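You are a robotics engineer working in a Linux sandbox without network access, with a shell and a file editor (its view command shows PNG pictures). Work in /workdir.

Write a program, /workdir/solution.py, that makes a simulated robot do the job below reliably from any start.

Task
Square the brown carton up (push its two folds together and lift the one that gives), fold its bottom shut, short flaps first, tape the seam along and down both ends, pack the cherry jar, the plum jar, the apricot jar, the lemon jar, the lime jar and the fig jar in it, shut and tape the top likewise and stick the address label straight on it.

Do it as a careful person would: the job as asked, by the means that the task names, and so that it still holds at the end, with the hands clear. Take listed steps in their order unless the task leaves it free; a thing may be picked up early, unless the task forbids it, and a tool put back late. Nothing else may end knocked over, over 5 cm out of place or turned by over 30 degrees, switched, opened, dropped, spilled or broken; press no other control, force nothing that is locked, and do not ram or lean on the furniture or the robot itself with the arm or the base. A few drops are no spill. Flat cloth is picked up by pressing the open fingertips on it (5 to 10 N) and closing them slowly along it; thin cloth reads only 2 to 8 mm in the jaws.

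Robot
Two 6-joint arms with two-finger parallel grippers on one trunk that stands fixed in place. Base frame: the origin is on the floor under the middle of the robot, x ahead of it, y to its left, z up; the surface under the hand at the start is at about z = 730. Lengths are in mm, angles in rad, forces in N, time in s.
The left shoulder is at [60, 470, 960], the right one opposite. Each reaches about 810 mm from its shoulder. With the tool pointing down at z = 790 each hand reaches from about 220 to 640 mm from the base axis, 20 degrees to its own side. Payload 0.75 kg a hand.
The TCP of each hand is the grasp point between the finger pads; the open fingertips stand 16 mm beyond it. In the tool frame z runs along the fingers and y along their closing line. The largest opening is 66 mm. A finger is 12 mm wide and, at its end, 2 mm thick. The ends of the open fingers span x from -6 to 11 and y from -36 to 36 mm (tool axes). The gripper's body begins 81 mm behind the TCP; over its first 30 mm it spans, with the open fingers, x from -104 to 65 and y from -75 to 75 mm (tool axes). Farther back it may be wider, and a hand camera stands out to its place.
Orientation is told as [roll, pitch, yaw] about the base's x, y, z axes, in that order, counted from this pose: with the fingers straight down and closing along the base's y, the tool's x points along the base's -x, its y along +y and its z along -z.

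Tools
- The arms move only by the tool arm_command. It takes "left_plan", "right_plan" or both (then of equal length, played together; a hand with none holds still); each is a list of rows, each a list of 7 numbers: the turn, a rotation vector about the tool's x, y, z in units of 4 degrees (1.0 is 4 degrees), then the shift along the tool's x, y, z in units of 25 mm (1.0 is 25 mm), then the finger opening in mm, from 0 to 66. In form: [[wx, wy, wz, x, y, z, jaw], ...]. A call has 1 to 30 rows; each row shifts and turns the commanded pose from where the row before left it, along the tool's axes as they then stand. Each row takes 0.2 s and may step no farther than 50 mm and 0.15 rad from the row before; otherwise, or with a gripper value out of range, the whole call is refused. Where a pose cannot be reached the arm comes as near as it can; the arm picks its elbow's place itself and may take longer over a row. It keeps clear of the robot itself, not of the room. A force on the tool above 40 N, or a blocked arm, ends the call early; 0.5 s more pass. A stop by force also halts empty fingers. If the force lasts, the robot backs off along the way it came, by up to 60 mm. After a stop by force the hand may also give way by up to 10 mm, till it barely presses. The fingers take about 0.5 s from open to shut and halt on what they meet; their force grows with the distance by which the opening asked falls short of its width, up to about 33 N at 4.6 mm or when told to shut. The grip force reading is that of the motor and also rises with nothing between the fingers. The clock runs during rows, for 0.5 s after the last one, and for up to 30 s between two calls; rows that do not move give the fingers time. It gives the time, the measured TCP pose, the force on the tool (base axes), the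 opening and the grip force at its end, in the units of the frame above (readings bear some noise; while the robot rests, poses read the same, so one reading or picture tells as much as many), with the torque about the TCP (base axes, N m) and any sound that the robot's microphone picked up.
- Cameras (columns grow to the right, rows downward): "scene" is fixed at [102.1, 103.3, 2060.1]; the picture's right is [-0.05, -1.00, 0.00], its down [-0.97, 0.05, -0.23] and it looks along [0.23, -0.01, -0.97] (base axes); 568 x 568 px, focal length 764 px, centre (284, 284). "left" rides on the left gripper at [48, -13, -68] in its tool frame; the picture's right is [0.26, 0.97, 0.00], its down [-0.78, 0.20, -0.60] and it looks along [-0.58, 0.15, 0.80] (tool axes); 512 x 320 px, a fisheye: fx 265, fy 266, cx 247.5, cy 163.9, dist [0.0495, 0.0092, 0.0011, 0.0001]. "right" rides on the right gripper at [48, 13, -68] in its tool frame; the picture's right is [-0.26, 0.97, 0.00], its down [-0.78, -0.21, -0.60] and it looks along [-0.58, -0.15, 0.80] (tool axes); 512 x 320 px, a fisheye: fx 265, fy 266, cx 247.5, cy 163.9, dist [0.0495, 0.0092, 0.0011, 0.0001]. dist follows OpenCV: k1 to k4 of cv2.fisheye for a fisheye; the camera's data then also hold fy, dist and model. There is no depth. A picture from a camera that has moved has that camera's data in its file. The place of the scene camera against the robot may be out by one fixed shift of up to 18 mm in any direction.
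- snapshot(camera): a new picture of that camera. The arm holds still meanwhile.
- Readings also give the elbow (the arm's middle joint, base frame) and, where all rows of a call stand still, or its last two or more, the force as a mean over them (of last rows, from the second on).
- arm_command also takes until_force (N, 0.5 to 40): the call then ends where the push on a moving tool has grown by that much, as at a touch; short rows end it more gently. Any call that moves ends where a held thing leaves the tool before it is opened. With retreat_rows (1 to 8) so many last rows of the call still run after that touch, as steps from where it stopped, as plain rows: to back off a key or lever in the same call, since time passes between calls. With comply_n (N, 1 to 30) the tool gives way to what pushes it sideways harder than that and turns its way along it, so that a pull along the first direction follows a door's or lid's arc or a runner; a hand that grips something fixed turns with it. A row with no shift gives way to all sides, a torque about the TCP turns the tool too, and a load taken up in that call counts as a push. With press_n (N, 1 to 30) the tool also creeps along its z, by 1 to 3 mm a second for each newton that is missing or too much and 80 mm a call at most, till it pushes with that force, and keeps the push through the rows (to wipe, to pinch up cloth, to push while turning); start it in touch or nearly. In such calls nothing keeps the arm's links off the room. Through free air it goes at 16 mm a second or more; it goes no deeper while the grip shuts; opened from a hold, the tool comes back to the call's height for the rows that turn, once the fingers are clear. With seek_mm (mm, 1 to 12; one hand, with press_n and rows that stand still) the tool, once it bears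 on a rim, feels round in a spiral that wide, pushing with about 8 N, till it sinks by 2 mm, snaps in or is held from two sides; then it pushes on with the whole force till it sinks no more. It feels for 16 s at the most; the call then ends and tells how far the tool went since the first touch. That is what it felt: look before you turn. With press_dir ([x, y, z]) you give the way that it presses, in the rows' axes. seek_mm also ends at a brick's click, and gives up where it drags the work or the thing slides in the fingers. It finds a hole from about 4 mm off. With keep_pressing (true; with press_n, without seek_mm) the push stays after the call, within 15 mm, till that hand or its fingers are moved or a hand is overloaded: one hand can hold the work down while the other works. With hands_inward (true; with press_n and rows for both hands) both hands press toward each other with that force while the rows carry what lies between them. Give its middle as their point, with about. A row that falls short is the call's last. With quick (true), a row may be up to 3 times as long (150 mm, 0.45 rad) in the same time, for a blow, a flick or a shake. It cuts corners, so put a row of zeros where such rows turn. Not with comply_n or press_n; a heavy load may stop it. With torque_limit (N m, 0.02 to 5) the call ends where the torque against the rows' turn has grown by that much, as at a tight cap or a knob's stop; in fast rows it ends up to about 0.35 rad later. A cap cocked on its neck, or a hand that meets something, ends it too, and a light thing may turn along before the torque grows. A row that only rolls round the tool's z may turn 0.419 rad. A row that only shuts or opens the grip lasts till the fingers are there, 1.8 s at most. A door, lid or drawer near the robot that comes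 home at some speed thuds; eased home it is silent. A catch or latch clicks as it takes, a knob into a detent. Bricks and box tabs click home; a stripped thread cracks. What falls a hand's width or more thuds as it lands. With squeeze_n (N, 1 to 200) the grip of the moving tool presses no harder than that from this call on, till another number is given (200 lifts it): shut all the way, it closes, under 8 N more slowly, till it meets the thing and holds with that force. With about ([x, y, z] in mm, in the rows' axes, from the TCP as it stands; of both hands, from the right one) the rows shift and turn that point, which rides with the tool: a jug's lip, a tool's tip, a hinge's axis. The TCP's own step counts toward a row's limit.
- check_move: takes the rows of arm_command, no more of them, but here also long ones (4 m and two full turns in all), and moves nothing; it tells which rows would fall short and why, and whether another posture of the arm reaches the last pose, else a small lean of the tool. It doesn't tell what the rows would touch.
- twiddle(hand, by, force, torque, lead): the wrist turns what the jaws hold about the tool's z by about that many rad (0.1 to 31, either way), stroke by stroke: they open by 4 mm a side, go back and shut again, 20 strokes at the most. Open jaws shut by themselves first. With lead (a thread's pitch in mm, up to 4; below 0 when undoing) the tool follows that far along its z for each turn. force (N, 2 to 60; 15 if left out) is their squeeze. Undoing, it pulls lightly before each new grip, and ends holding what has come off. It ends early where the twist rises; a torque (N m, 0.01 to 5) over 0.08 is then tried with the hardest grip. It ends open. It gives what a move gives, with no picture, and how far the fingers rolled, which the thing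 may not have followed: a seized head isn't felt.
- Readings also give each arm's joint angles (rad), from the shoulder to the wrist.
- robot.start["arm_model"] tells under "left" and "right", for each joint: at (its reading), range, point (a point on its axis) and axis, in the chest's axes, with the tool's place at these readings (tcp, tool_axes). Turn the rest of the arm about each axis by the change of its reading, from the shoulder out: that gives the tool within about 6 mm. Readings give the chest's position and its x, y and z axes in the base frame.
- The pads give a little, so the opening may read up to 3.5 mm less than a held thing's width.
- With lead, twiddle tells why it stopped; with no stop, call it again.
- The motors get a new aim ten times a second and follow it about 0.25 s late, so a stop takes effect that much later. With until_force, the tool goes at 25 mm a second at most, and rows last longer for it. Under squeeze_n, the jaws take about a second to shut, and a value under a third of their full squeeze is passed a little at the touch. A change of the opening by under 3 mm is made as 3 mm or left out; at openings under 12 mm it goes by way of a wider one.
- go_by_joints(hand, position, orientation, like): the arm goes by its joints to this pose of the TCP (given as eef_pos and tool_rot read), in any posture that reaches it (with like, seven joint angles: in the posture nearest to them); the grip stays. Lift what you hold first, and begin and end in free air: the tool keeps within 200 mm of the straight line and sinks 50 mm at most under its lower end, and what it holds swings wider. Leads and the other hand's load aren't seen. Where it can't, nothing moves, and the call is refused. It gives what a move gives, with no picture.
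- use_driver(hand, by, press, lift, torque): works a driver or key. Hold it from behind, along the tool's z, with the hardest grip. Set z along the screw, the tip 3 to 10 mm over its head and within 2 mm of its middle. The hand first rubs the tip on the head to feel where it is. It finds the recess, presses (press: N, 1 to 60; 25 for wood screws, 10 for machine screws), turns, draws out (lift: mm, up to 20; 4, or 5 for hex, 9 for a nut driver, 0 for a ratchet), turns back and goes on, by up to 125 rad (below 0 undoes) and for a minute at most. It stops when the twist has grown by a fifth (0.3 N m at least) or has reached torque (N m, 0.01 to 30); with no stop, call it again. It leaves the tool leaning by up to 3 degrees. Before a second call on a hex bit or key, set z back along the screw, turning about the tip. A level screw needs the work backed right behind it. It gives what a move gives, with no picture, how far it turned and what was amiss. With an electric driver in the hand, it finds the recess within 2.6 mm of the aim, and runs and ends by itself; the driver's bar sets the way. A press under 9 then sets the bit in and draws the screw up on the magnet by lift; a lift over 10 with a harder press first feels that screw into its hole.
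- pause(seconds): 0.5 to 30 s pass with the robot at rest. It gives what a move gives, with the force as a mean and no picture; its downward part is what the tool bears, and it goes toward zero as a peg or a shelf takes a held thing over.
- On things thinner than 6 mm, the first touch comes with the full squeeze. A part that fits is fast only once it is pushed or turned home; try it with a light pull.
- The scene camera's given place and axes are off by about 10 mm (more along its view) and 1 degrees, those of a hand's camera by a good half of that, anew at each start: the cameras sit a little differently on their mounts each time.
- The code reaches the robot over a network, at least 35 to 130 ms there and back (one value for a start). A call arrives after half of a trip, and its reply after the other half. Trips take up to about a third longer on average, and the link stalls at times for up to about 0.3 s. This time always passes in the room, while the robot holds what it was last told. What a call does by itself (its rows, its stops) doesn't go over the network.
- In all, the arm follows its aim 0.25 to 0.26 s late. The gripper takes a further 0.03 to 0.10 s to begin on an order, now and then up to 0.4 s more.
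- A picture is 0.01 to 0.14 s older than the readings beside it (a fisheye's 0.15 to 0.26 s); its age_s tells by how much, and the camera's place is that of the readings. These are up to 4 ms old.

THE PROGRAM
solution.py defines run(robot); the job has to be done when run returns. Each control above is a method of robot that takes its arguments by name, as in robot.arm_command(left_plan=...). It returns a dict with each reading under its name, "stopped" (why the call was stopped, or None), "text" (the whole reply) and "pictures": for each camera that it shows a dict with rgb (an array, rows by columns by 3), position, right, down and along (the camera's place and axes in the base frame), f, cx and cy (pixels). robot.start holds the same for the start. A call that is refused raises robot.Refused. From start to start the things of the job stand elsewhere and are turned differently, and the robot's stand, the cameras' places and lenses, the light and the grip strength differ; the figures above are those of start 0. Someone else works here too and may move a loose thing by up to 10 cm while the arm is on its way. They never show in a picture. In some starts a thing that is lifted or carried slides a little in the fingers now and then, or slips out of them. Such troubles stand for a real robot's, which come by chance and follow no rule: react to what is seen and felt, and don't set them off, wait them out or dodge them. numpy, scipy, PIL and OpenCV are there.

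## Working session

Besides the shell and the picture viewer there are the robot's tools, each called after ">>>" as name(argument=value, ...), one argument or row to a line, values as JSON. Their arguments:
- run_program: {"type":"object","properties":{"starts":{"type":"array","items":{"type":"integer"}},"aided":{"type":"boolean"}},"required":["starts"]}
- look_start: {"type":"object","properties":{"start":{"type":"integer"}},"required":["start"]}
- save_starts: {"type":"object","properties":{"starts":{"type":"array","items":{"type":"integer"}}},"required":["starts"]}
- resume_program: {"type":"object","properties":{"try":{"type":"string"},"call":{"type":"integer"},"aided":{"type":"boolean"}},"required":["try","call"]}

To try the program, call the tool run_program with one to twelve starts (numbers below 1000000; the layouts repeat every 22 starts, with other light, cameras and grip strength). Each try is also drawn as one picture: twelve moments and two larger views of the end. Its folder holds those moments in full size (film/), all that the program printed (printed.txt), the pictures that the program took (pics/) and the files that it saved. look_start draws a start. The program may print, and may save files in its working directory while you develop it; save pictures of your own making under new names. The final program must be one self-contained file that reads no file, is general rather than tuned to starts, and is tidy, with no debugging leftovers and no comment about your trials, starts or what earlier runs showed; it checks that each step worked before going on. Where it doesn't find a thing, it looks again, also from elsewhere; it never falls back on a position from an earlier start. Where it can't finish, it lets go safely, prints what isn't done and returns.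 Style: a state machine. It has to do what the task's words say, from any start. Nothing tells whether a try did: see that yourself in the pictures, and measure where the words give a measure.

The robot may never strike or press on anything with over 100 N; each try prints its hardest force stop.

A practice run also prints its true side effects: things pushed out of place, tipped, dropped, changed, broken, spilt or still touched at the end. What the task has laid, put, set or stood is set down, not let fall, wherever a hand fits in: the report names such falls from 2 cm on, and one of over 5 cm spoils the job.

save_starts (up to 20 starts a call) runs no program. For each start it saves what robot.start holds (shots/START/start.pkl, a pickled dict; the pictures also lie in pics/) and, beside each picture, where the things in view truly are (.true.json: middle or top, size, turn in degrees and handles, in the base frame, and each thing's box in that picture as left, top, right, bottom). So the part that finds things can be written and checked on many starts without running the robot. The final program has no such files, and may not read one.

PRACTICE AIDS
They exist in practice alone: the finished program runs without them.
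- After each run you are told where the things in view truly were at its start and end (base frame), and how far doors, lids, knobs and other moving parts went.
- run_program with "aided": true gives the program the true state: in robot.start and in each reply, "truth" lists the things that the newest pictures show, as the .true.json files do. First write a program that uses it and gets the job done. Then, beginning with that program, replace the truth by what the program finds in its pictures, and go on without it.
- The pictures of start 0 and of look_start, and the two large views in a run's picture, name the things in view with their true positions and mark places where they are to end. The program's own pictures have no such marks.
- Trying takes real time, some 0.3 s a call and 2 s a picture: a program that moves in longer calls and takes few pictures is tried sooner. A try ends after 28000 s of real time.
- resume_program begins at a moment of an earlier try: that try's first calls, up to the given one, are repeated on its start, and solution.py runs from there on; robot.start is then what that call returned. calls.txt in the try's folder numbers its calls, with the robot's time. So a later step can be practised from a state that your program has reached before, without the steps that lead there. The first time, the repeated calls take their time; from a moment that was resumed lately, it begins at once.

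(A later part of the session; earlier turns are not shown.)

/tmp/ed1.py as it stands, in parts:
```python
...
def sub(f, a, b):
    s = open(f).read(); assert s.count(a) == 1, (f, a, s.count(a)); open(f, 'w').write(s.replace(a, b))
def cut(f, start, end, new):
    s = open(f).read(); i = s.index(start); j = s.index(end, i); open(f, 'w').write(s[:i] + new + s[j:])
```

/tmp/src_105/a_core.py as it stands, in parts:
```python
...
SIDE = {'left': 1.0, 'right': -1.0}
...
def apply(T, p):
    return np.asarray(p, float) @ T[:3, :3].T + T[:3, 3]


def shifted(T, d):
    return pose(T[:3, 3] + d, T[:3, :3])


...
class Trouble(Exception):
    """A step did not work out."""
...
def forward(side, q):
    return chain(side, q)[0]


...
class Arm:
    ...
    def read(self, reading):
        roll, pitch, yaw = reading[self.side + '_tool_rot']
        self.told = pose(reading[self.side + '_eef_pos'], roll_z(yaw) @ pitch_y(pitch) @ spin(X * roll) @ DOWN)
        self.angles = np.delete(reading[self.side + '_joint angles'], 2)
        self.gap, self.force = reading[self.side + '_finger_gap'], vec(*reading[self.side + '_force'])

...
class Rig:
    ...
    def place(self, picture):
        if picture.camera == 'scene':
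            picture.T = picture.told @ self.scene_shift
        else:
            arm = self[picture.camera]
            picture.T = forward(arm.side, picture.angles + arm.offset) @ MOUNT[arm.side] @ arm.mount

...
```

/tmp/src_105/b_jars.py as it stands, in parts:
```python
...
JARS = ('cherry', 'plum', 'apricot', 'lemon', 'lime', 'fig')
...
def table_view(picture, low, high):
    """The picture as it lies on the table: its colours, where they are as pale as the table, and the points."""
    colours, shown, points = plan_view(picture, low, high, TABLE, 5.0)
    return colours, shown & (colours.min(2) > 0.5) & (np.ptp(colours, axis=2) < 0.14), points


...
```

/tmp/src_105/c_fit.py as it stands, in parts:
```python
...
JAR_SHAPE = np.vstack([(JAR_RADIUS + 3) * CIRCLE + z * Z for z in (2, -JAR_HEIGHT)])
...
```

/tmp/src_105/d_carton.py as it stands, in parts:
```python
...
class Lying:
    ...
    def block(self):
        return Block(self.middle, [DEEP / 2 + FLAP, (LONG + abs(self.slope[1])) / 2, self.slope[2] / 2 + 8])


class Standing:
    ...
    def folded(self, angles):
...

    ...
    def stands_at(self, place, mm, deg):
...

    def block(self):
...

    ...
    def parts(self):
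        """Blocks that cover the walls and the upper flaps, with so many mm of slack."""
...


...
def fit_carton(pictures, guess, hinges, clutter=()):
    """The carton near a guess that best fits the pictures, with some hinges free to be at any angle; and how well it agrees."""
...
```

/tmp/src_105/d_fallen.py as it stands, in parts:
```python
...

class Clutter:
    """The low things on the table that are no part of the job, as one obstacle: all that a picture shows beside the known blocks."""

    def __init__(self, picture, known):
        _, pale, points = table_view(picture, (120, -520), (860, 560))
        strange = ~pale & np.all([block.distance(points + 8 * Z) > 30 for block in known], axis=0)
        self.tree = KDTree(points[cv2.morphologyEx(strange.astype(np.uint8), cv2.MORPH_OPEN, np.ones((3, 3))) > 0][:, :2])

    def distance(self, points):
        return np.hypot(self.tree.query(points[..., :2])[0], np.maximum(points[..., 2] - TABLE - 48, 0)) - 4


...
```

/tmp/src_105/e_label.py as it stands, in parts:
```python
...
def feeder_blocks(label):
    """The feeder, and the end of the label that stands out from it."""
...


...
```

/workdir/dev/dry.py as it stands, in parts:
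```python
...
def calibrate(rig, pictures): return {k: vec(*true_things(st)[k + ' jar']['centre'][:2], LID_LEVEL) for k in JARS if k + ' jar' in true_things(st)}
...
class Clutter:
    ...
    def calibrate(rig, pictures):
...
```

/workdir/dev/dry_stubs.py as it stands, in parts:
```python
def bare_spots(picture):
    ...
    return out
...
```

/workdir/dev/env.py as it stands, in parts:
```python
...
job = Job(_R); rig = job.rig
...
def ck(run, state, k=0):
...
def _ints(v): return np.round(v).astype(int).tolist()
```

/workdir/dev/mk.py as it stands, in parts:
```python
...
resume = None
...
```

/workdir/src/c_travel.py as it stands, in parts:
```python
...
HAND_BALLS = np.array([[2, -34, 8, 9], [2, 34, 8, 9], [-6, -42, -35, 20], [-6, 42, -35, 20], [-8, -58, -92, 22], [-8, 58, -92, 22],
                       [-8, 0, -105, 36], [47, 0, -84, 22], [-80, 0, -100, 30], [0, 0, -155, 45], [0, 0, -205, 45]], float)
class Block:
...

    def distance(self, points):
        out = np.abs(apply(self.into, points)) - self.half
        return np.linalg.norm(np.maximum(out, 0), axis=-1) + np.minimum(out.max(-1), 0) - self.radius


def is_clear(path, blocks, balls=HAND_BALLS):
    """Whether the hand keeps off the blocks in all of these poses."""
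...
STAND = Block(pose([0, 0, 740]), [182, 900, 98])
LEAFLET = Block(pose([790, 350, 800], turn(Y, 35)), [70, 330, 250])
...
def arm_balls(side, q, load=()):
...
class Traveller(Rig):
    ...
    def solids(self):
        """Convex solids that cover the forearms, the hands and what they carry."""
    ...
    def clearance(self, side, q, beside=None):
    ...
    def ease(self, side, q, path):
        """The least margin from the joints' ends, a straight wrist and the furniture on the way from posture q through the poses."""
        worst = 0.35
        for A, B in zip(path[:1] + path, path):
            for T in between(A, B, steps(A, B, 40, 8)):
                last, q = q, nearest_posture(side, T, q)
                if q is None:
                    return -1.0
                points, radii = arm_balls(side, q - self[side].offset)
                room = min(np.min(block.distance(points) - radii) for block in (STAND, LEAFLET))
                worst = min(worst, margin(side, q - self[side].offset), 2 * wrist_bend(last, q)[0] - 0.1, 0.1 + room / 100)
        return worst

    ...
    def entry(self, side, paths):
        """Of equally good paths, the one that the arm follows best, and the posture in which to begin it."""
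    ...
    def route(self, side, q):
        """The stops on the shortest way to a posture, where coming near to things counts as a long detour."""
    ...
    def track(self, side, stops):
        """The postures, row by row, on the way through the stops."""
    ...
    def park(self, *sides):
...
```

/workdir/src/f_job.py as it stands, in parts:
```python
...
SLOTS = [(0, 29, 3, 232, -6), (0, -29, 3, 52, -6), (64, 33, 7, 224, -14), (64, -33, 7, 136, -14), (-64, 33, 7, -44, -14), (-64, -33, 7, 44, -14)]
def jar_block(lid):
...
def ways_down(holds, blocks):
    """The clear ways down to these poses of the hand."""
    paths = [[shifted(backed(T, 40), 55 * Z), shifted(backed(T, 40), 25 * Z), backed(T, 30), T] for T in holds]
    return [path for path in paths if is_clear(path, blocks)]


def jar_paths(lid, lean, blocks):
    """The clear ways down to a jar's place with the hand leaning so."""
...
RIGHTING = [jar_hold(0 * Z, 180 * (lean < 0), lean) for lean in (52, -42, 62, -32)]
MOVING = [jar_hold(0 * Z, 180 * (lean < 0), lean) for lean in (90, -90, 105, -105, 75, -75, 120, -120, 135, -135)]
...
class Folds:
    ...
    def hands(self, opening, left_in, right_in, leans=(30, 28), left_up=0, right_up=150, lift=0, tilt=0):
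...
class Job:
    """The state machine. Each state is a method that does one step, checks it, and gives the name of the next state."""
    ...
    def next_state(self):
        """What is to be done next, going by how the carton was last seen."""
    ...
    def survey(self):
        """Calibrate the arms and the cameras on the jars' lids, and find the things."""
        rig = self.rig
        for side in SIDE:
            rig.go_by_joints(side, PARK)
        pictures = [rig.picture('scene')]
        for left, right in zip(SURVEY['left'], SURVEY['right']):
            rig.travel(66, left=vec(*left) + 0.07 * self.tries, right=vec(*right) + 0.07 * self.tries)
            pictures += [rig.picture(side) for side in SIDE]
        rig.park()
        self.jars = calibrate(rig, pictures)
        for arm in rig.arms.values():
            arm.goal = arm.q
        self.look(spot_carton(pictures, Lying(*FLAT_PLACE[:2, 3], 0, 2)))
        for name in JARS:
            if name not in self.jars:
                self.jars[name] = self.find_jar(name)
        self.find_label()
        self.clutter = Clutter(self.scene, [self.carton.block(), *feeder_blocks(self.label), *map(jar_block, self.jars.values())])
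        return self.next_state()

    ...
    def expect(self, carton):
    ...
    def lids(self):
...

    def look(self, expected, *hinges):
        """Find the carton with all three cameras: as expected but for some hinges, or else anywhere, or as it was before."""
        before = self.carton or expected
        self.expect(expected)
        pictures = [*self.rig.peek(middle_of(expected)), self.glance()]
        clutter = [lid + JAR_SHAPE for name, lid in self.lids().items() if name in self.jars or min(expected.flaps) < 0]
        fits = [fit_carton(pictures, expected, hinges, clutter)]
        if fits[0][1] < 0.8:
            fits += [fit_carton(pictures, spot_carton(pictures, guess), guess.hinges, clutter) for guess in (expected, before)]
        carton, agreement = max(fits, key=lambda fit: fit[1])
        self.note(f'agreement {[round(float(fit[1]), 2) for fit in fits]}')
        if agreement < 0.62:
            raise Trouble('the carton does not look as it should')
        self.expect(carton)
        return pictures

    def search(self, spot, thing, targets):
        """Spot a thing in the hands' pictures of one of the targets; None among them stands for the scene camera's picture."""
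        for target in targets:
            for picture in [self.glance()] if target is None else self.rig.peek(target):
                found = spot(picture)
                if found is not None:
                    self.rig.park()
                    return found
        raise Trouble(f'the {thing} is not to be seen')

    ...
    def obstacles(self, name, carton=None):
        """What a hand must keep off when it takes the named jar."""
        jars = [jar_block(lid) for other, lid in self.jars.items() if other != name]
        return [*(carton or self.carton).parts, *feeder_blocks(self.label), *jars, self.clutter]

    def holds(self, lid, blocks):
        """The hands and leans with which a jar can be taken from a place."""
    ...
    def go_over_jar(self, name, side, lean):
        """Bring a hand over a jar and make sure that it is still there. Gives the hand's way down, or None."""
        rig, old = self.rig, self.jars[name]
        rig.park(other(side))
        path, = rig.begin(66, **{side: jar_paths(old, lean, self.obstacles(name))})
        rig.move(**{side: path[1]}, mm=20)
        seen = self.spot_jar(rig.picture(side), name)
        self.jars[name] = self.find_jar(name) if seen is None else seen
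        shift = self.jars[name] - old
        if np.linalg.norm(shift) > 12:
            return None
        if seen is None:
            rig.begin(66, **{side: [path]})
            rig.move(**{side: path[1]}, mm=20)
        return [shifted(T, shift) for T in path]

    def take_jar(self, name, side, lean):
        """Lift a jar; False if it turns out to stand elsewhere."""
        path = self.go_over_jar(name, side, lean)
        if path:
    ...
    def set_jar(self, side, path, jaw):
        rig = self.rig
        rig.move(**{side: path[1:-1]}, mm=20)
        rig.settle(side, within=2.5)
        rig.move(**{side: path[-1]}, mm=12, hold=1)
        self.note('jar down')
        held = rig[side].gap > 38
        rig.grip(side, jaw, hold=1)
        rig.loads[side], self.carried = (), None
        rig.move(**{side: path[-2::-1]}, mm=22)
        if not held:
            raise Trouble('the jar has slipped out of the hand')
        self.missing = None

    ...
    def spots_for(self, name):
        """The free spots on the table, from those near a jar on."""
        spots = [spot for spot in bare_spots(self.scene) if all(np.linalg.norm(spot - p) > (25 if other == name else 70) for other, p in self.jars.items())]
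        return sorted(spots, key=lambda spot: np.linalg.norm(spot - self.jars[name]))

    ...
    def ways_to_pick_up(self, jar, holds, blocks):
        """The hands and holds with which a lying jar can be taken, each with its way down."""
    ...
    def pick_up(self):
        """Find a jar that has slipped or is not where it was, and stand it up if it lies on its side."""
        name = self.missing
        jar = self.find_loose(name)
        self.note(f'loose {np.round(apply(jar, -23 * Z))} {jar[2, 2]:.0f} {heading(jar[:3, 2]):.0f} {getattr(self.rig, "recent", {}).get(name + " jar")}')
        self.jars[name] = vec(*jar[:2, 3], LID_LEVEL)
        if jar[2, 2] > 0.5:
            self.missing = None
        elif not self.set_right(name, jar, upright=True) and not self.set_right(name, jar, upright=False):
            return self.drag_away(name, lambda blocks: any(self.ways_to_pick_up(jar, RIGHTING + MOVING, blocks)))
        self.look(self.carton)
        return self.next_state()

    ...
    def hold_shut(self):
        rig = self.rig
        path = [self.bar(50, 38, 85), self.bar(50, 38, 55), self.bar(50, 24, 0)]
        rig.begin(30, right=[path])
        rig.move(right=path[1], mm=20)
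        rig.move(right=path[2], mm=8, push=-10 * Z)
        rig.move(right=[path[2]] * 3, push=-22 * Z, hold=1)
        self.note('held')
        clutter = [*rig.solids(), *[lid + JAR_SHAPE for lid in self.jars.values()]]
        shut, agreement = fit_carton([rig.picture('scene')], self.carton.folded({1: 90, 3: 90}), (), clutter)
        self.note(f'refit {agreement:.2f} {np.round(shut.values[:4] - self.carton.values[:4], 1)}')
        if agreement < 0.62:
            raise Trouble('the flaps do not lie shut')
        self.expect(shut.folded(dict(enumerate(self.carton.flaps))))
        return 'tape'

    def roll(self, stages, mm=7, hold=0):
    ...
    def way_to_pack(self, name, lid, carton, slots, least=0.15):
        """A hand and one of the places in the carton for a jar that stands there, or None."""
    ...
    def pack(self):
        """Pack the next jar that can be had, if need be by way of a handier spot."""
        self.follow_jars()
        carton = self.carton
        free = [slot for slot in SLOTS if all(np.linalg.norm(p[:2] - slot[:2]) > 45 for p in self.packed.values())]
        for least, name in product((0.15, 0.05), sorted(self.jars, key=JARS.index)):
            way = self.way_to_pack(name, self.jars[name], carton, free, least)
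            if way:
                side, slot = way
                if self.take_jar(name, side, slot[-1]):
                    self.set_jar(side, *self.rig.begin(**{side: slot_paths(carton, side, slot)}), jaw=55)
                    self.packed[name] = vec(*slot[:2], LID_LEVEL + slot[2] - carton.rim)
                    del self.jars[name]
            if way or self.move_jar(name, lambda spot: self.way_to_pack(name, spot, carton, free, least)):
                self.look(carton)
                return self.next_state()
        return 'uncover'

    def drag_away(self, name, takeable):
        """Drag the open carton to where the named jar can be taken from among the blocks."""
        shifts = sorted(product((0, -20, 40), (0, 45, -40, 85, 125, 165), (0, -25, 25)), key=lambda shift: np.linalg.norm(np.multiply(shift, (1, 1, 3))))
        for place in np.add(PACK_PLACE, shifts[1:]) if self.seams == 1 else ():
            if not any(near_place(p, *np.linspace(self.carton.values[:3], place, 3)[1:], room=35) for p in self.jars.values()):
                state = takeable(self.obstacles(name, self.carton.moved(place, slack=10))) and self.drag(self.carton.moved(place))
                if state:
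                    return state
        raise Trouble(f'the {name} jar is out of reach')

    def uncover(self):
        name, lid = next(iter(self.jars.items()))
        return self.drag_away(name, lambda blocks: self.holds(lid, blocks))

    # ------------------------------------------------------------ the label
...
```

View /workdir/v/r3.png

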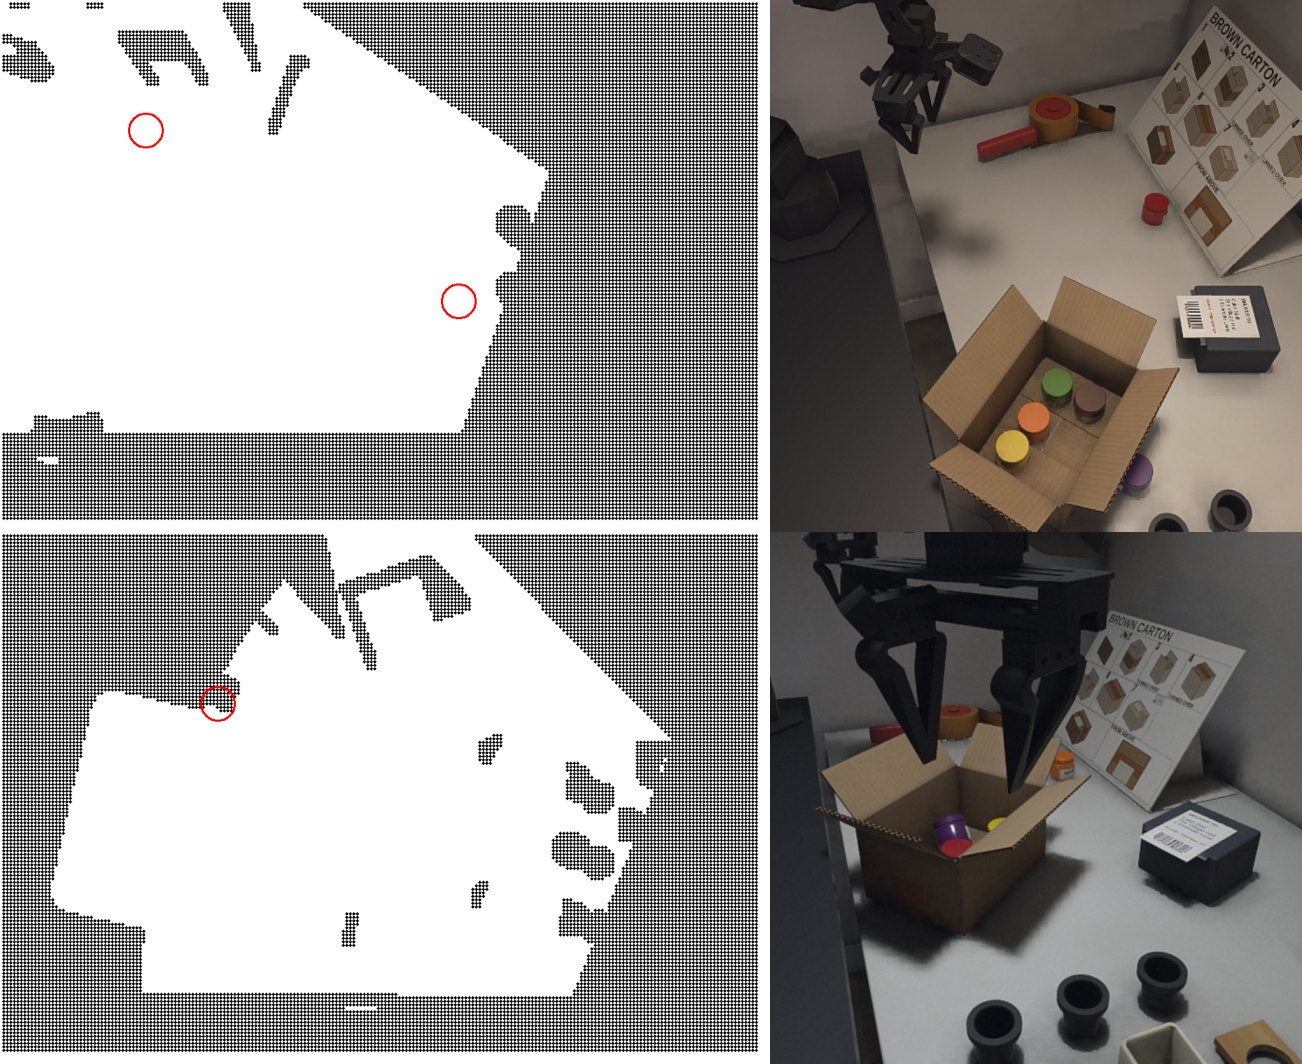

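```bash
cd /workdir; grep -n "def table_view" -A32 src/b_jars.py; cat > /tmp/r4.py <<'EOF'
exec(open('dev/env.py').read()); Job.lay=None
ck('105_start135','pack',1)
print({k:_ints(v) for k,v in job.jars.items()}, job.carton.values)
carton=job.carton
free = [slot for slot in SLOTS if all(np.linalg.norm(p[:2] - slot[:2]) > 45 for p in job.packed.values())]
for name in sorted(job.jars,key=JARS.index):
    way=job.way_to_pack(name,job.jars[name],carton,free,0.15); print(name,way)
    if way: break
side,slot=way
q,path=rig.entry(side,jar_paths(job.jars[name],slot[-1],job.obstacles(name)))
print(q,[_ints(T[:3,3]) for T in path], path[0][:3,:3])
for T in path:
    pts=apply(T,HAND_BALLS[:,:3]); print([_ints(b.distance(pts)-HAND_BALLS[:,3]) for b in carton.parts[-1:]])
for p in rig.track(side,rig.route(side,q)):
    pts,r=arm_balls(side,p); print(_ints(forward(side,p)[:3,3]),round(rig.clearance(side,p)),_ints(carton.parts[-1].distance(pts)-r))
EOF
timeout 300 python3 /tmp/r4.py; grep -n "^46[2-9]\|^47[01]" runs/105_start135/calls.txt | cut -c1-200; sed -n 330,487p src/a_core.py
```

```text
101:def table_view(picture, low, high):
102-    """The picture as it lies on the table: its colours, where they are as pale as the table, and the points."""
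103-    colours, shown, points = plan_view(picture, low, high, TABLE, 5.0)
104-    return colours, shown & (colours.min(2) > 0.5) & (np.ptp(colours, axis=2) < 0.14), points
105-
106-
107-def bare_spots(picture):
108-    """Places on the table, at the level of a lid, where the picture shows room for a jar."""
109-    colours, pale, points = table_view(picture, (190, -350), (700, 430))
110-    even = cv2.morphologyEx(np.log(colours.mean(2) + 0.1), cv2.MORPH_GRADIENT, np.ones((2, 2))) < 0.12
111-    room = [5 * cv2.distanceTransform(np.pad(mask, 1).astype(np.uint8), cv2.DIST_L2, 5)[1:-1:3, 1:-1:3] for mask in (pale, even)]
112-    return points[::3, ::3][(room[0] > 44) & (room[1] > 30)] + JAR_HEIGHT * Z
113-
114-
115-# ---------------------------------------------------------------- calibration
116-
117-JOINT_DOUBT = np.radians([1.5, 0.5, 0.7, 4.0, 0.7, 5.0])
118-MOUNT_DOUBT = vec(5, 5, 12, 0.008, 0.008, 0.008)
119-SCENE_DOUBT = vec(14, 14, 24, 0.016, 0.016, 0.016)
120-FINGER_CORNERS = {'left': np.array([[8, -35, 16], [8, 32.5, 16]]), 'right': np.array([[8, -32.5, 16], [8, 35, 16]])}
121-
122-
123-def finger_corners(pictures):
124-    """The pixels of the open fingers' far corners. The fingers are what stays dark in all of a hand's pictures."""
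125-    light = np.max([balanced(picture).max(2) for picture in pictures], axis=0)
126-    light = cv2.resize(cv2.GaussianBlur(light, (0, 0), 0.7), None, fx=4, fy=4, interpolation=cv2.INTER_LINEAR)
127-    dark = cv2.morphologyEx((light < 0.6 * np.median(light[:600, 700:1300])).astype(np.uint8), cv2.MORPH_OPEN, np.ones((3, 3)))
128-    _, parts = cv2.connectedComponents(dark)
129-    corners = []
130-    for root, outward in ((parts[720:, 40:360], vec(0.6, -0.8)), (parts[720:, 1680:2000], vec(-0.6, -0.8))):
131-        if not root.any():
132-            raise Trouble('the fingers do not show in the hand camera')
133-        pixels = (np.argwhere(parts == np.bincount(root[root > 0]).argmax())[:, ::-1] + 0.5) / 4 - 0.5
{'plum': [324, -185, 776], 'apricot': [597, 174, 776], 'lemon': [475, -125, 776], 'lime': [595, -215, 776], 'fig': [512, -194, 776]} [341.     5.52  42.48   0.02 -48.   -41.5  -45.5  -43.4 ]
plum ('right', (64, 33, 7, 224, -14))
[0.67 0.29 1.88 0.29 1.01 1.29] [[333, -194, 864], [333, -194, 834], [331, -192, 800], [326, -187, 770]] [[-0.69  0.71 -0.17]
 [ 0.69  0.71  0.17]
 [ 0.24  0.   -0.97]]
[[69, 24, 62, 5, 94, 44, 51, 46, 96, 85, 133]]
[[81, 45, 68, 19, 83, 24, 31, 24, 89, 60, 106]]
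[[96, 67, 80, 42, 80, 17, 19, 15, 88, 33, 76]]
[[110, 85, 91, 56, 85, 28, 21, 16, 90, 12, 49]]
[284, -324, 1052] 166 [239, 204, 257, 218, 304, 258, 273, 296, 254, 310, 354, 541, 484, 432, 388]
[291, -310, 1043] 150 [223, 185, 242, 200, 290, 242, 258, 278, 244, 295, 340, 531, 473, 420, 375]
[298, -297, 1034] 134 [207, 167, 227, 183, 276, 226, 243, 260, 235, 281, 326, 520, 462, 408, 362]
[304, -283, 1024] 118 [190, 148, 211, 166, 261, 211, 228, 242, 225, 266, 312, 509, 450, 396, 348]
[309, -270, 1013] 104 [173, 129, 195, 150, 246, 196, 213, 223, 214, 251, 297, 498, 438, 383, 334]
[314, -257, 1002] 90 [156, 111, 178, 133, 229, 182, 197, 205, 203, 235, 282, 486, 426, 369, 320]
[319, -244, 991] 78 [138, 93, 161, 117, 213, 168, 181, 186, 191, 220, 267, 475, 413, 356, 305]
[323, -231, 979] 65 [120, 75, 143, 102, 195, 154, 165, 168, 179, 204, 252, 462, 400, 342, 291]
[327, -218, 967] 52 [103, 58, 126, 86, 178, 140, 149, 150, 166, 187, 236, 450, 387, 328, 276]
[330, -206, 954] 38 [85, 41, 108, 71, 160, 126, 132, 132, 152, 171, 220, 437, 373, 313, 260]
[333, -194, 940] 23 [69, 24, 90, 57, 142, 111, 115, 115, 138, 155, 204, 424, 359, 298, 245]
[334, -192, 902] -3 [60, -2, 68, 23, 113, 76, 80, 79, 113, 118, 167, 408, 340, 275, 215]
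[333, -194, 864] -3 [69, 24, 62, 5, 94, 44, 51, 46, 96, 85, 133, 392, 321, 252, 187]
462:462 734.2 s snapshot
463:463 737.9 s arm_command
464:464 738.7 s arm_command
465:465 739.4 s arm_command
466:466 740.2 s arm_command
467:467 741.1 s arm_command
468:468 742.2 s pause
469:469 742.3 s snapshot
470:470 744.0 s arm_command
471:471 745.4 s arm_command
        self.goal = q
        lever = forward(self.side, q)[:3, :3] @ self.bearing / 1000
        strain = jacobian(self.side, q).T @ np.append(push, cross(lever, push)) / STIFFNESS
        return forward(self.side, q - self.offset + self.trim + PLAY * self.way - SAG + strain)


class Rig:
    """Moves the two arms to true poses, and takes pictures with true camera places."""

    def __init__(self, robot):
        self.robot, self.reading = robot, robot.start
        self.arms = {side: Arm(side, robot.start) for side in SIDE}
        self.scene_shift = np.eye(4)
        self.heard, self.still = Counter(), True
        self.unsure = set()  # the arms whose commanded pose is known only roughly, since a stop

    def __getitem__(self, side):
        return self.arms[side]

    def call(self, name, **arguments):
        try:
            self.reading = getattr(self.robot, name)(**arguments)
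        except self.robot.Refused as refusal:
            raise Trouble(f'{name} was refused: {refusal}') from refusal
        self.still = name == 'pause' or self.still and name == 'snapshot'
        if 'left_eef_pos' in self.reading:
            for arm in self.arms.values():
                arm.read(self.reading)
        self.heard.update({sound for sound in ('rip', 'snap') for line in self.reading['text'].split('\n')
                           if line.startswith('heard') and sound in line})
        return self.reading

    def picture(self, camera):
        if not self.still and camera != 'scene':
            self.call('pause', seconds=0.5)
        picture = Picture(camera, self.call('snapshot', camera=camera)['pictures'][camera])
        picture.angles = None if camera == 'scene' else self[camera].angles
        self.place(picture)
        return picture

    def place(self, picture):
        if picture.camera == 'scene':
            picture.T = picture.told @ self.scene_shift
        else:
            arm = self[picture.camera]
            picture.T = forward(arm.side, picture.angles + arm.offset) @ MOUNT[arm.side] @ arm.mount

    def move(self, mm=40.0, deg=7.0, jaw=None, push=None, hold=0, **paths):
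        """Take one hand or both in straight lines through poses, at mm and deg a row at the most."""
        paths = {side: [path] if isinstance(path, np.ndarray) else list(path) for side, path in paths.items()}
        legs = max(map(len, paths.values()))
        poses = {side: [self[side].aimed] for side in paths}
        for leg in range(legs):
            ends = {side: path[min(leg, len(path) - 1)] for side, path in paths.items()}
            n = max(steps(poses[side][-1], ends[side], mm, deg) for side in paths)
            for side in paths:
                poses[side] += between(poses[side][-1], ends[side], n)
        tracks, row = {side: [self[side].goal] for side in paths}, 1
        while row < len(poses[side]):
            ahead = {side: nearest_posture(side, poses[side][row], tracks[side][-1]) for side in paths}
            for side, q in ahead.items():
                if q is None or margin(side, q - self[side].offset) < 0.02:
                    raise OutOfReach(f'the {side} hand cannot reach {np.round(poses[side][row][:3, 3])}')
            if any(hasty(tracks[side][-1], q) and steps(*poses[side][row - 1:row + 1], 1, 0.3) > 1 for side, q in ahead.items()):
                for P in poses.values():
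                    P.insert(row, blend(P[row - 1], P[row], 0.5))
                continue
            tracks, row = {side: tracks[side] + [q] for side, q in ahead.items()}, row + 1
        self.play({side: track[1:] for side, track in tracks.items()}, jaw, push, hold)

    def play(self, tracks, jaw=None, push=None, hold=0):
        """Go through equally long lists of postures; the push changes evenly on the way."""
        poses = {}
        for side, track in tracks.items():
            arm = self[side]
            pushes = np.linspace(arm.push, self.pick(push, side, arm.push), len(track) + 1)[1:]
            poses[side] = [arm.command_for(q, force) for q, force in zip(track, pushes)]
            poses[side] += poses[side][-1:] * hold
            arm.push, arm.jaw = pushes[-1], self.pick(jaw, side, arm.jaw)
        ahead = [dict(zip(poses, stop)) for stop in zip(*poses.values())]
        while ahead:
            ahead = self.send(ahead)
        for side in tracks:
            self[side].follow_wrist()

    def send(self, stops):
        """Make one call's worth of the way through the stops, each a pose for every hand that moves. Gives the stops that are left."""
        rows = [{side: self[side].sent for side in stops[0]}]
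        for stop in stops:
            n = max(steps(rows[-1][side], T, 49, 8.5) for side, T in stop.items())
            rows += [{side: blend(rows[-1][side], T, (i + 1) / n) for side, T in stop.items()} for i in range(n)]
        plans = {side + '_plan': [self.row(side, A[side], B[side]) for A, B in zip(rows, rows[1:31])] for side in stops[0]}
        unsure, self.unsure = self.unsure, set(SIDE)
        reply = self.call('arm_command', **plans)
        if not reply['stopped'] and 'short by' not in reply['text']:
            self.unsure = unsure
            for side, T in rows[:31][-1].items():
                self[side].sent = T
            return rows[31:]
        slid = re.search(r'row (\d+) \((left|right) hand\): the held thing left', reply['stopped'] or '')
        if slid and self[slid[2]].jaw > 0:  # a flap has slid between fingers that were not meant to hold it
            for side in (*stops[0], slid[2]):
                self[side].sent = self[side].told
            return rows[int(slid[1]):]
        for side in stops[0]:
            self[side].restart()
        raise Stopped(f"a move was cut short: {reply['stopped'] or 'out of reach'}")

    def row(self, side, A, B):
        D = inv(A) @ B
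        return np.round([*np.degrees(rotvec(D[:3, :3])) / 4, *D[:3, 3] / 25, self[side].jaw], 6).tolist()

    @staticmethod
    def pick(value, side, default):
        value = value.get(side) if isinstance(value, dict) else value
        return default if value is None else value

    def grip(self, side, jaw, hold=0):
        self.play({side: [self[side].goal]}, jaw, None, hold)

    def settle(self, *sides, within=1.5):
        """In free air, trim the commands till the hands are where they are meant to be."""
        for _ in range(3):
            off = [side for side in sides if apart(self[side].at, self[side].aimed)[0] > within]
            if not off:
                return
            for side in off:
                arm = self[side]
                wanted, now = arm.aimed, arm.at
                miss = np.append((wanted - now)[:3, 3] / 1000, rotvec(wanted[:3, :3] @ now[:3, :3].T))
                error = np.clip(np.linalg.lstsq(jacobian(side, arm.goal), miss, rcond=0.03)[0], -0.05, 0.05)
                error[np.abs(error) < 0.0015] = 0
                arm.trim = arm.trim + error
                arm.way = np.where(error == 0, arm.way, np.sign(error))
            self.play({side: [self[side].goal] for side in off})

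    def touch_down(self, *sides, reach=7):
        """Creep on downward, in steps, till each hand sinks no more. Gives how far below its present aim each one rests."""
        start, met = {side: self[side].aimed[2, 3] for side in sides}, {}
        for _ in range(reach):
            before = {side: self[side].at[2, 3] for side in sides if side not in met}
            self.move(**{side: shifted(self[side].aimed, -3 * Z) for side in before}, hold=1)
            for side, height in before.items():
                now = self[side].at[2, 3]
                if height - now < 1.2 and now - self[side].aimed[2, 3] > 2:
                    met[side] = start[side] - now
            if len(met) == len(sides):
                return [met[side] for side in sides]
        raise Trouble('nothing was felt under the hand')

    def go_by_joints(self, side, q):
        arm = self[side]
        T = forward(side, q - arm.offset)
        R = T[:3, :3] @ DOWN
        self.call('go_by_joints', hand=side, position=T[:3, 3].tolist(), like=np.insert(q - arm.offset, 2, 0).tolist(),
                  orientation=[math.atan2(R[2, 1], R[2, 2]), -math.asin(np.clip(R[2, 0], -1, 1)), math.atan2(R[1, 0], R[0, 0])])
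        arm.restart()
        self.unsure.discard(side)
```

```bash
cd /workdir; cat > /tmp/e2.py <<'EOF'
exec(open('/tmp/ed1.py').read())
F='/workdir/src/f_job.py'; T='/workdir/src/c_travel.py'; D='/workdir/src/d_fallen.py'
cut(D,'class Clutter:','    def distance(self, points):','''class Clutter:
    """The low things on the table that are no part of the job, as one obstacle: what all the pictures show beside the known blocks."""

    def __init__(self, pictures, known):
        _, pale, (points, *_) = zip(*[table_view(picture, (120, -520), (860, 560)) for picture in pictures])
        strange = ~np.any(pale, axis=0) & np.all([block.distance(points + 8 * Z) > 30 for block in known], axis=0)
        self.tree = KDTree(points[cv2.morphologyEx(strange.astype(np.uint8), cv2.MORPH_OPEN, np.ones((3, 3))) > 0][:, :2])

''')
sub(F,"""        pictures = [rig.picture('scene')]
        for left, right in zip""","""        pictures, overviews = [rig.picture('scene')], []
        for left, right in zip""")
sub(F,"""            pictures += [rig.picture(side) for side in SIDE]
        rig.park()
        self.jars = calibrate(rig, pictures)
""","""            pictures += [rig.picture(side) for side in SIDE]
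            overviews.append(rig.picture('scene'))
        rig.park()
        self.jars = calibrate(rig, pictures)
        for picture in overviews:
            rig.place(picture)
""")
sub(F,"Clutter(self.scene, [","Clutter([self.scene, *overviews], [")
sub(F,'''        """What a hand must keep off when it takes the named jar."""
        jars = [jar_block(lid) for other, lid in self.jars.items() if other != name]
        return [*(carton or self.carton).parts, *feeder_blocks(self.label), *jars, self.clutter]
''','''        """What a hand must keep off when it takes the named jar. Clutter in the jar's own place can only be a shadow."""
        jars = [jar_block(lid) for other, lid in self.jars.items() if other != name]
        clutter = [self.clutter] if self.clutter.distance(self.jars[name]) > 12 else []
        return [*(carton or self.carton).parts, *feeder_blocks(self.label), *jars, *clutter]
''')
sub(F,"""    return [path for path in paths if is_clear(path, blocks)]
""","""    return [path for path in paths if is_clear(path + [shifted(path[0], height * Z) for height in (-15, 15, 30, 45, 60)], blocks)]
""")
sub(F,"""        held = rig[side].gap > 38
""","""        held = rig[side].gap > 38
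        if held and (rig[side].at - path[-1])[2, 3] > 22:
            raise Trouble('something is in the way of the jar')
""")
sub(F,"""                if self.take_jar(name, side, slot[-1]):
""","""                if self.take_jar(name, side, slot[-1]):
                    if not self.overlook(carton).stands_at(carton.values, 12, 6):
                        raise Trouble('the carton has moved')
""")
sub(F,"""                self.look(carton)
                return self.next_state()
        return 'uncover'
""","""                self.look(carton, *carton.hinges)
                return self.next_state()
        return 'uncover'
""")
cut(F,"        clutter = [*rig.solids(),","        return 'tape'\n","""        self.expect(self.overlook(self.carton.folded({1: 90, 3: 90})).folded(dict(enumerate(self.carton.flaps))))
""")
sub(F,"""    def search(self, spot, thing, targets):""",'''    def overlook(self, expected):
        """The carton near where it is expected, as the scene camera shows it past the hands."""
        clutter = [*self.rig.solids(), *[lid + JAR_SHAPE for name, lid in self.lids().items() if name in self.jars or min(expected.flaps) < 0]]
        carton, agreement = fit_carton([self.rig.picture('scene')], expected, (), clutter)
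        self.note(f'refit {agreement:.2f} {np.round(carton.values[:4] - expected.values[:4], 1)}')
        if agreement < 0.62:
            raise Trouble('the carton does not look as it should')
        return carton

    def search(self, spot, thing, targets):''')
sub(F,'''        """Drag the open carton to where the named jar can be taken from among the blocks."""''','''        """Drag the open carton to where the named jar can be taken from among the blocks. Gives the next state, or None."""''')
sub(F,"""        raise Trouble(f'the {name} jar is out of reach')

    def uncover(self):
        name, lid = next(iter(self.jars.items()))
        return self.drag_away(name, lambda blocks: self.holds(lid, blocks))
""","""        return None

    def uncover(self):
        for name, lid in self.jars.items():
            state = self.drag_away(name, lambda blocks: self.holds(lid, blocks))
            if state:
                return state
        raise Trouble('the jars that are left are out of reach')
""")
sub(F,"""            return self.drag_away(name, lambda blocks: any(self.ways_to_pick_up(jar, RIGHTING + MOVING, blocks)))
""","""            return self.drag_away(name, lambda blocks: any(self.ways_to_pick_up(jar, RIGHTING + MOVING, blocks))) or 'recover'
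""")
sub(T,"""                room = min(np.min(block.distance(points) - radii) for block in (STAND, LEAFLET))
""","""                room = min(np.min(STAND.distance(points) - radii), np.min(LEAFLET.distance(points) - radii) + leeway)
""")
sub(T,'''        """The least margin from the joints' ends, a straight wrist and the furniture on the way from posture q through the poses."""
        worst = 0.35
''','''        """The least margin from the joints' ends, a straight wrist and the furniture on the way from posture q through the poses.

        The leaflet's place is known only roughly, but it is sure to stand behind whatever is to be handled.
        """
        worst, leeway = 0.35, max(30 - LEAFLET.distance(path[-1][:3, 3]), 0)
''')
EOF
python3 /tmp/e2.py; grep -n "lids()" src/*.py; cat dev/dry.py | head -120; cat dev/dryall.sh dev/dryrand.sh
```

```text
src/f_job.py:251:        clutter = [lid + JAR_SHAPE for name, lid in self.lids().items() if name in self.jars or min(expected.flaps) < 0]
src/f_job.py:264:        clutter = [*self.rig.solids(), *[lid + JAR_SHAPE for name, lid in self.lids().items() if name in self.jars or min(expected.flaps) < 0]]
src/f_job.py:289:        old, others = self.jars.get(name), [p for other, p in self.lids().items() if other != name]
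"""dry run of solution.py on a kinematic stand-in"""
import sys, pickle, time
sys.path.insert(0, '/workdir/dev')
exec(compile(open('/tmp/dry_solution.py').read(), 'solution.py', 'exec'))
from layouts import flat, true_things
DRY = True; st = int(sys.argv[1]) if len(sys.argv) > 1 else 0
c, yaw, a, b = flat(st); DRY_FLAT = (*(c + 75 * b), yaw, 2)
PLAY[:] = 0; SAG[:] = 0; STIFFNESS[:] = 1e9
class Fake:
    class Refused(Exception): pass
    def __init__(s):
        s.start = pickle.load(open(f'/workdir/shots/{st}/start.pkl', 'rb')); s.start.pop('truth', None); s.t = 0; s.q = {k: np.delete(s.start[k + '_joint angles'], 2) for k in SIDE}; s.jaw = {k: 66 for k in SIDE}; s.worst = {}
    def reply(s):
        r = dict(s.start, text='', stopped=None, time=s.t)
        for k in SIDE:
            T = forward(k, s.q[k]); R = T[:3, :3] @ DOWN
            r.update({k + '_eef_pos': T[:3, 3], k + '_joint angles': np.insert(s.q[k], 2, 0), k + '_finger_gap': s.jaw[k], k + '_tool_rot': [math.atan2(R[2, 1], R[2, 2]), -math.asin(np.clip(R[2, 0], -1, 1)), math.atan2(R[1, 0], R[0, 0])]})
        return r
    def arm_command(s, **p):
        plans = {k: p[k + '_plan'] for k in SIDE if k + '_plan' in p}; n = len(next(iter(plans.values()))); s.t += 0.2 * n + 0.7
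        for i in range(n):
            for k, rows in plans.items():
                r = rows[i]; q = nearest_posture(k, forward(k, s.q[k]) @ pose(np.array(r[3:6]) * 25, spin(np.radians(r[:3]) * 4)), s.q[k]); s.q[k] = q; s.jaw[k] = r[6]
                w = s.worst.setdefault(G.state, {}); w[k] = min(w.get(k, 9), margin(k, q)); pts, rad = arm_balls(k, q)
                w['room'] = min(w.get('room', 999), min((bl.distance(pts[2:]) - rad[2:] + (50 if j == 0 else 0)).min() for j, bl in enumerate((TABLE_TOP, STAND, LEAFLET, WALL))))
            (p1, r1), (p2, r2) = [arm_balls(k, s.q[k]) for k in SIDE]; w['arms'] = min(w.get('arms', 999), (np.linalg.norm(p1[:, None] - p2, axis=-1) - r1[:, None] - r2).min()); w['t'] = s.t
        return s.reply()
    def go_by_joints(s, hand, like, **k): s.q[hand] = np.delete(like, 2); s.t += 2; return s.reply()
    def pause(s, seconds): s.t += seconds; return s.reply()
    def snapshot(s, camera): return s.reply()
def calibrate(rig, pictures): return {k: vec(*true_things(st)[k + ' jar']['centre'][:2], LID_LEVEL) for k in JARS if k + ' jar' in true_things(st)}
_init = Job.__init__
def _i(self, robot):
    global G, JOB; _init(self, robot); G = self.rig; JOB = self
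Job.__init__ = _i
exec(open('/workdir/dev/dry_stubs.py').read())
class Clutter:
    def __init__(s, *a): y = {21: -185, 3: -285, 14: -285}.get(st, -335); s.b = Block(pose([430, y, 740]), [110, 2, 10], 28)
    def distance(s, p): return s.b.distance(p)
if len(sys.argv) > 2 and sys.argv[2].isdigit():
    rng = np.random.default_rng(int(sys.argv[2]) * 100 + st); TAB, _ = pickle.load(open('/tmp/tab.pkl', 'rb')); _cal = calibrate
    def calibrate(rig, pictures):
        for a in rig.arms.values(): a.offset = np.radians(rng.normal(size=6) * (1.1, 0.3, 0.4, 3.2, 1.4, 3.0)); a.restart()
        return _cal(rig, pictures)
    _st = Job.step; FAST = 'fast' in sys.argv
    if FAST: JARS = []; Job.follow_jars = lambda s: None; Traveller.route = lambda s, side, q: [q]
    def _st3(self, state):
        if FAST and state == 'draw_near' and self.visits[state, 1] == 1: self.jars = {'x': vec(600, -300, 776)}; self.clear_away = lambda h: False
        if FAST and state == 'pack': self.jars = {}; return self.next_state()
        key = state, self.seams, getattr(self.carton, 'rim', 0)
        if state in ('square', 'stand', 'fold_short', 'fold_long', 'fold_last', 'press_long', 'fetch_gun', 'flip', 'raise_long', 'fold_over', 'fetch_label') or state in ('crease', 'spread', 'pack') and self.visits[state, self.seams] == 1:
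            V = np.array(TAB[key]); V = V[np.abs(V[:, :3] - np.median(V[:, :3], 0)).max(1) < 35]; v = self.carton.values.copy(); v[:4] = V[rng.integers(len(V))][:4] + rng.normal(size=4) * (2, 2, 0.7, 0.3) * (3 if FAST and state != 'square' else 1)
            self.expect(self.carton.changed(v))
        return _st(self, state)
    Job.step = _st3
LOG = []; import faulthandler; faulthandler.dump_traceback_later(190, exit=True)
_log = lambda *a: (LOG.append(str(a[0]).split()[0]), a[0] == 'TROUBLE' and print(*a, np.round(JOB.carton.values[:4]), {k: np.round(np.degrees(x.offset)).tolist() for k, x in G.arms.items()}))
R = Fake(); t0 = time.time(); run(R)
if 'v' in sys.argv:
    for k, w in R.worst.items(): print(f'{k:12s}', ' '.join(f'{a}={b:.2f}' if a in SIDE else f'{a}={b:.0f}' for a, b in w.items()))
print(f"start {st}: {G.state} t={R.t:.0f} jar moves {getattr(R, 'moves', 0)} slides {LOG.count('slide')} cpu {time.time() - t0:.0f}", {k: (round(w['room']), round(w['arms'])) for k, w in R.worst.items() if w['room'] < -5 or w['arms'] < -10})
cd /workdir; cp solution.py /tmp/dry_solution.py
(for s in 0 1 2 3 4 5 6 7 8 9 10; do timeout 200 python3 dev/dry.py $s 2>&1 | tail -3; done > /tmp/d1.txt) &
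(for s in 11 12 13 14 15 16 17 18 19 20 21; do timeout 200 python3 dev/dry.py $s 2>&1 | tail -3; done > /tmp/d2.txt) &
wait; cat /tmp/d1.txt /tmp/d2.txt
cd /workdir; cp solution.py /tmp/dry_solution.py
(for k in $@; do for s in 0 1 2 3 4 5 6 7 8 9 10; do timeout 200 python3 dev/dry.py $s $k 2>&1 | grep -E "^(TROUBLE|start|Trace|[A-Za-z]*Error)" | sed "s/^/k$k /"; done; done > /tmp/d1.txt) &
(for k in $@; do for s in 11 12 13 14 15 16 17 18 19 20 21; do timeout 200 python3 dev/dry.py $s $k 2>&1 | grep -E "^(TROUBLE|start|Trace|[A-Za-z]*Error)" | sed "s/^/k$k /"; done; done > /tmp/d2.txt) &
wait; cat /tmp/d1.txt /tmp/d2.txt | cut -c1-260
```

```bash
cd /workdir; cat > /tmp/e3.py <<'EOF'
exec(open('/tmp/ed1.py').read())
F='/workdir/src/f_job.py'
sub(F,"""        clutter = [lid + JAR_SHAPE for name, lid in self.lids().items() if name in self.jars or min(expected.flaps) < 0]
        fits = [""","""        clutter = self.jars_in_sight()
        fits = [""")
sub(F,"""        clutter = [*self.rig.solids(), *[lid + JAR_SHAPE for name, lid in self.lids().items() if name in self.jars or min(expected.flaps) < 0]]
        carton, agreement = fit_carton([self.rig.picture('scene')], expected, (), clutter)
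""","""        carton, agreement = fit_carton([self.rig.picture('scene')], expected, (), self.rig.solids() + self.jars_in_sight())
""")
sub(F,"""    def look(self, expected, *hinges):""","""    def jars_in_sight(self):
        return [lid + JAR_SHAPE for name, lid in self.lids().items() if name in self.jars or min(self.carton.flaps) < 0]

    def look(self, expected, *hinges):""")
sub(F,"""        spots = [spot for spot in bare_spots(self.scene) if all(np.linalg.norm(spot - p) > (25 if other == name else 70) for other, p in self.jars.items())]
""","""        spots = [spot for spot in bare_spots(self.scene) if LEAFLET.distance(spot) > 30
                 and all(np.linalg.norm(spot - p) > (25 if other == name else 70) for other, p in self.jars.items())]
""")
EOF
python3 /tmp/e3.py; cat dev/dry_stubs.py; cat > /tmp/r5.py <<'EOF'
exec(open('dev/env.py').read()); Job.lay=None
for run in ('105_start131','105_start135'):
    ck(run,'uncover',0)
    for name,lid in job.jars.items():
        print(name,job.holds(lid,job.obstacles(name)))
    Job.drag=lambda s,p: print('drag to',p.values) or 'ok'
    print(job.uncover())
ck('105_start135','pack',1)
print(job.holds(job.jars['plum'],job.obstacles('plum')))
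EOF
timeout 300 python3 /tmp/r5.py
```

```text
def bare_spots(picture):
    self = JOB; lo = {21: -125, 3: -225, 14: -225}.get(st, -275); out = []; B = feeder_blocks(self.label)
    for x in range(260, 610, 15):
        for y in range(lo, 400, 15):
            p = vec(x, y, LID_LEVEL)
            if min(b.distance(p) for b in B) > 44 and self.carton.block().distance(vec(x, y, 735)) > 44: out.append(p)
    return out
def spot_label(picture):
    t = true_things(st).get('address label', {'centre': [600, -100, 805], 'yaw': -90}); return None if G.state == 'lay_label' else pose(t['centre'], turn(Z, t['yaw'] + 90))
def trace_label(picture, label): return label
def spot_carton(picture, guess): return Lying(*DRY_FLAT)
def spot_gun(picture): return pose([550, 459, 755])
def held_gun(*a): return gun_grip(38 + 17 * (st % 2))
Job.spot_jar = lambda self, picture, name: self.jars.get(name, vec(560, -200, LID_LEVEL))
Rig.picture = lambda self, camera: None
_grip = Rig.grip
def _g(self, side, jaw, hold=0):
    _grip(self, side, (47 if self.state in ('make_room', 'pack', 'draw_near') and 'take_jar' in [f.name for f in traceback.extract_stack()] else 22 if self.state == 'fetch_gun' else 2) if jaw == 0 else jaw, hold)
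Rig.grip = _g
Rig.touch_down = lambda self, *sides, reach=0: [6] * len(sides)
_spans = iter(range(10 ** 6, 0, -20)); Folds.span = lambda self, rig: next(_spans)
_roll = Job.roll
def _r(self, *a, **k): _roll(self, *a, **k); return Counter(rip=3, snap=int(a[0][0][2] == 56))
Job.roll = _r
_sj = Job.set_jar
def _sj2(self, side, path, jaw):
    R.moves = getattr(R, 'moves', 0) + 1; _sj(self, side, path, jaw)
Job.set_jar = _sj2
def fit_carton(pictures, guess, hinges, clutter): return guess, 1.0
cherry [('left', 28), ('left', -28), ('left', 42), ('left', -42)]
plum []
drag to [324.     2.    44.     0.   -42.8  -40.75 -45.2  -40.1 ]
ok
apricot [('left', 12), ('left', -14), ('left', 28), ('left', -28), ('left', 42), ('left', -42)]
drag to [324.     2.    44.     0.   -48.   -41.4  -44.3  -62.25]
ok
[('right', -14), ('right', -28), ('right', 42)]
```

```bash
cd /workdir; python3 dev/mk.py troubles=0; time sh dev/dryall.sh | cut -c1-200
```

```text
    if picture.camera == 'scene':
       ^^^^^^^^^^^^^^
AttributeError: 'NoneType' object has no attribute 'camera'
    if picture.camera == 'scene':
       ^^^^^^^^^^^^^^
AttributeError: 'NoneType' object has no attribute 'camera'
    if picture.camera == 'scene':
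       ^^^^^^^^^^^^^^
AttributeError: 'NoneType' object has no attribute 'camera'
    if picture.camera == 'scene':
       ^^^^^^^^^^^^^^
AttributeError: 'NoneType' object has no attribute 'camera'
    if picture.camera == 'scene':
       ^^^^^^^^^^^^^^
AttributeError: 'NoneType' object has no attribute 'camera'
    if picture.camera == 'scene':
       ^^^^^^^^^^^^^^
AttributeError: 'NoneType' object has no attribute 'camera'
    if picture.camera == 'scene':
       ^^^^^^^^^^^^^^
AttributeError: 'NoneType' object has no attribute 'camera'
    if picture.camera == 'scene':
       ^^^^^^^^^^^^^^
AttributeError: 'NoneType' object has no attribute 'camera'
    if picture.camera == 'scene':
       ^^^^^^^^^^^^^^
AttributeError: 'NoneType' object has no attribute 'camera'
    if picture.camera == 'scene':
       ^^^^^^^^^^^^^^
AttributeError: 'NoneType' object has no attribute 'camera'
    if picture.camera == 'scene':
       ^^^^^^^^^^^^^^
AttributeError: 'NoneType' object has no attribute 'camera'
    if picture.camera == 'scene':
       ^^^^^^^^^^^^^^
AttributeError: 'NoneType' object has no attribute 'camera'
    if picture.camera == 'scene':
       ^^^^^^^^^^^^^^
AttributeError: 'NoneType' object has no attribute 'camera'
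    if picture.camera == 'scene':
       ^^^^^^^^^^^^^^
AttributeError: 'NoneType' object has no attribute 'camera'
    if picture.camera == 'scene':
       ^^^^^^^^^^^^^^
AttributeError: 'NoneType' object has no attribute 'camera'
    if picture.camera == 'scene':
       ^^^^^^^^^^^^^^
AttributeError: 'NoneType' object has no attribute 'camera'
    if picture.camera == 'scene':
       ^^^^^^^^^^^^^^
AttributeError: 'NoneType' object has no attribute 'camera'
    if picture.camera == 'scene':
       ^^^^^^^^^^^^^^
AttributeError: 'NoneType' object has no attribute 'camera'
    if picture.camera == 'scene':
       ^^^^^^^^^^^^^^
AttributeError: 'NoneType' object has no attribute 'camera'
    if picture.camera == 'scene':
       ^^^^^^^^^^^^^^
AttributeError: 'NoneType' object has no attribute 'camera'
    if picture.camera == 'scene':
       ^^^^^^^^^^^^^^
AttributeError: 'NoneType' object has no attribute 'camera'
    if picture.camera == 'scene':
       ^^^^^^^^^^^^^^
AttributeError: 'NoneType' object has no attribute 'camera'
real	0m11.018s
user	0m19.777s
sys	0m1.300s
```

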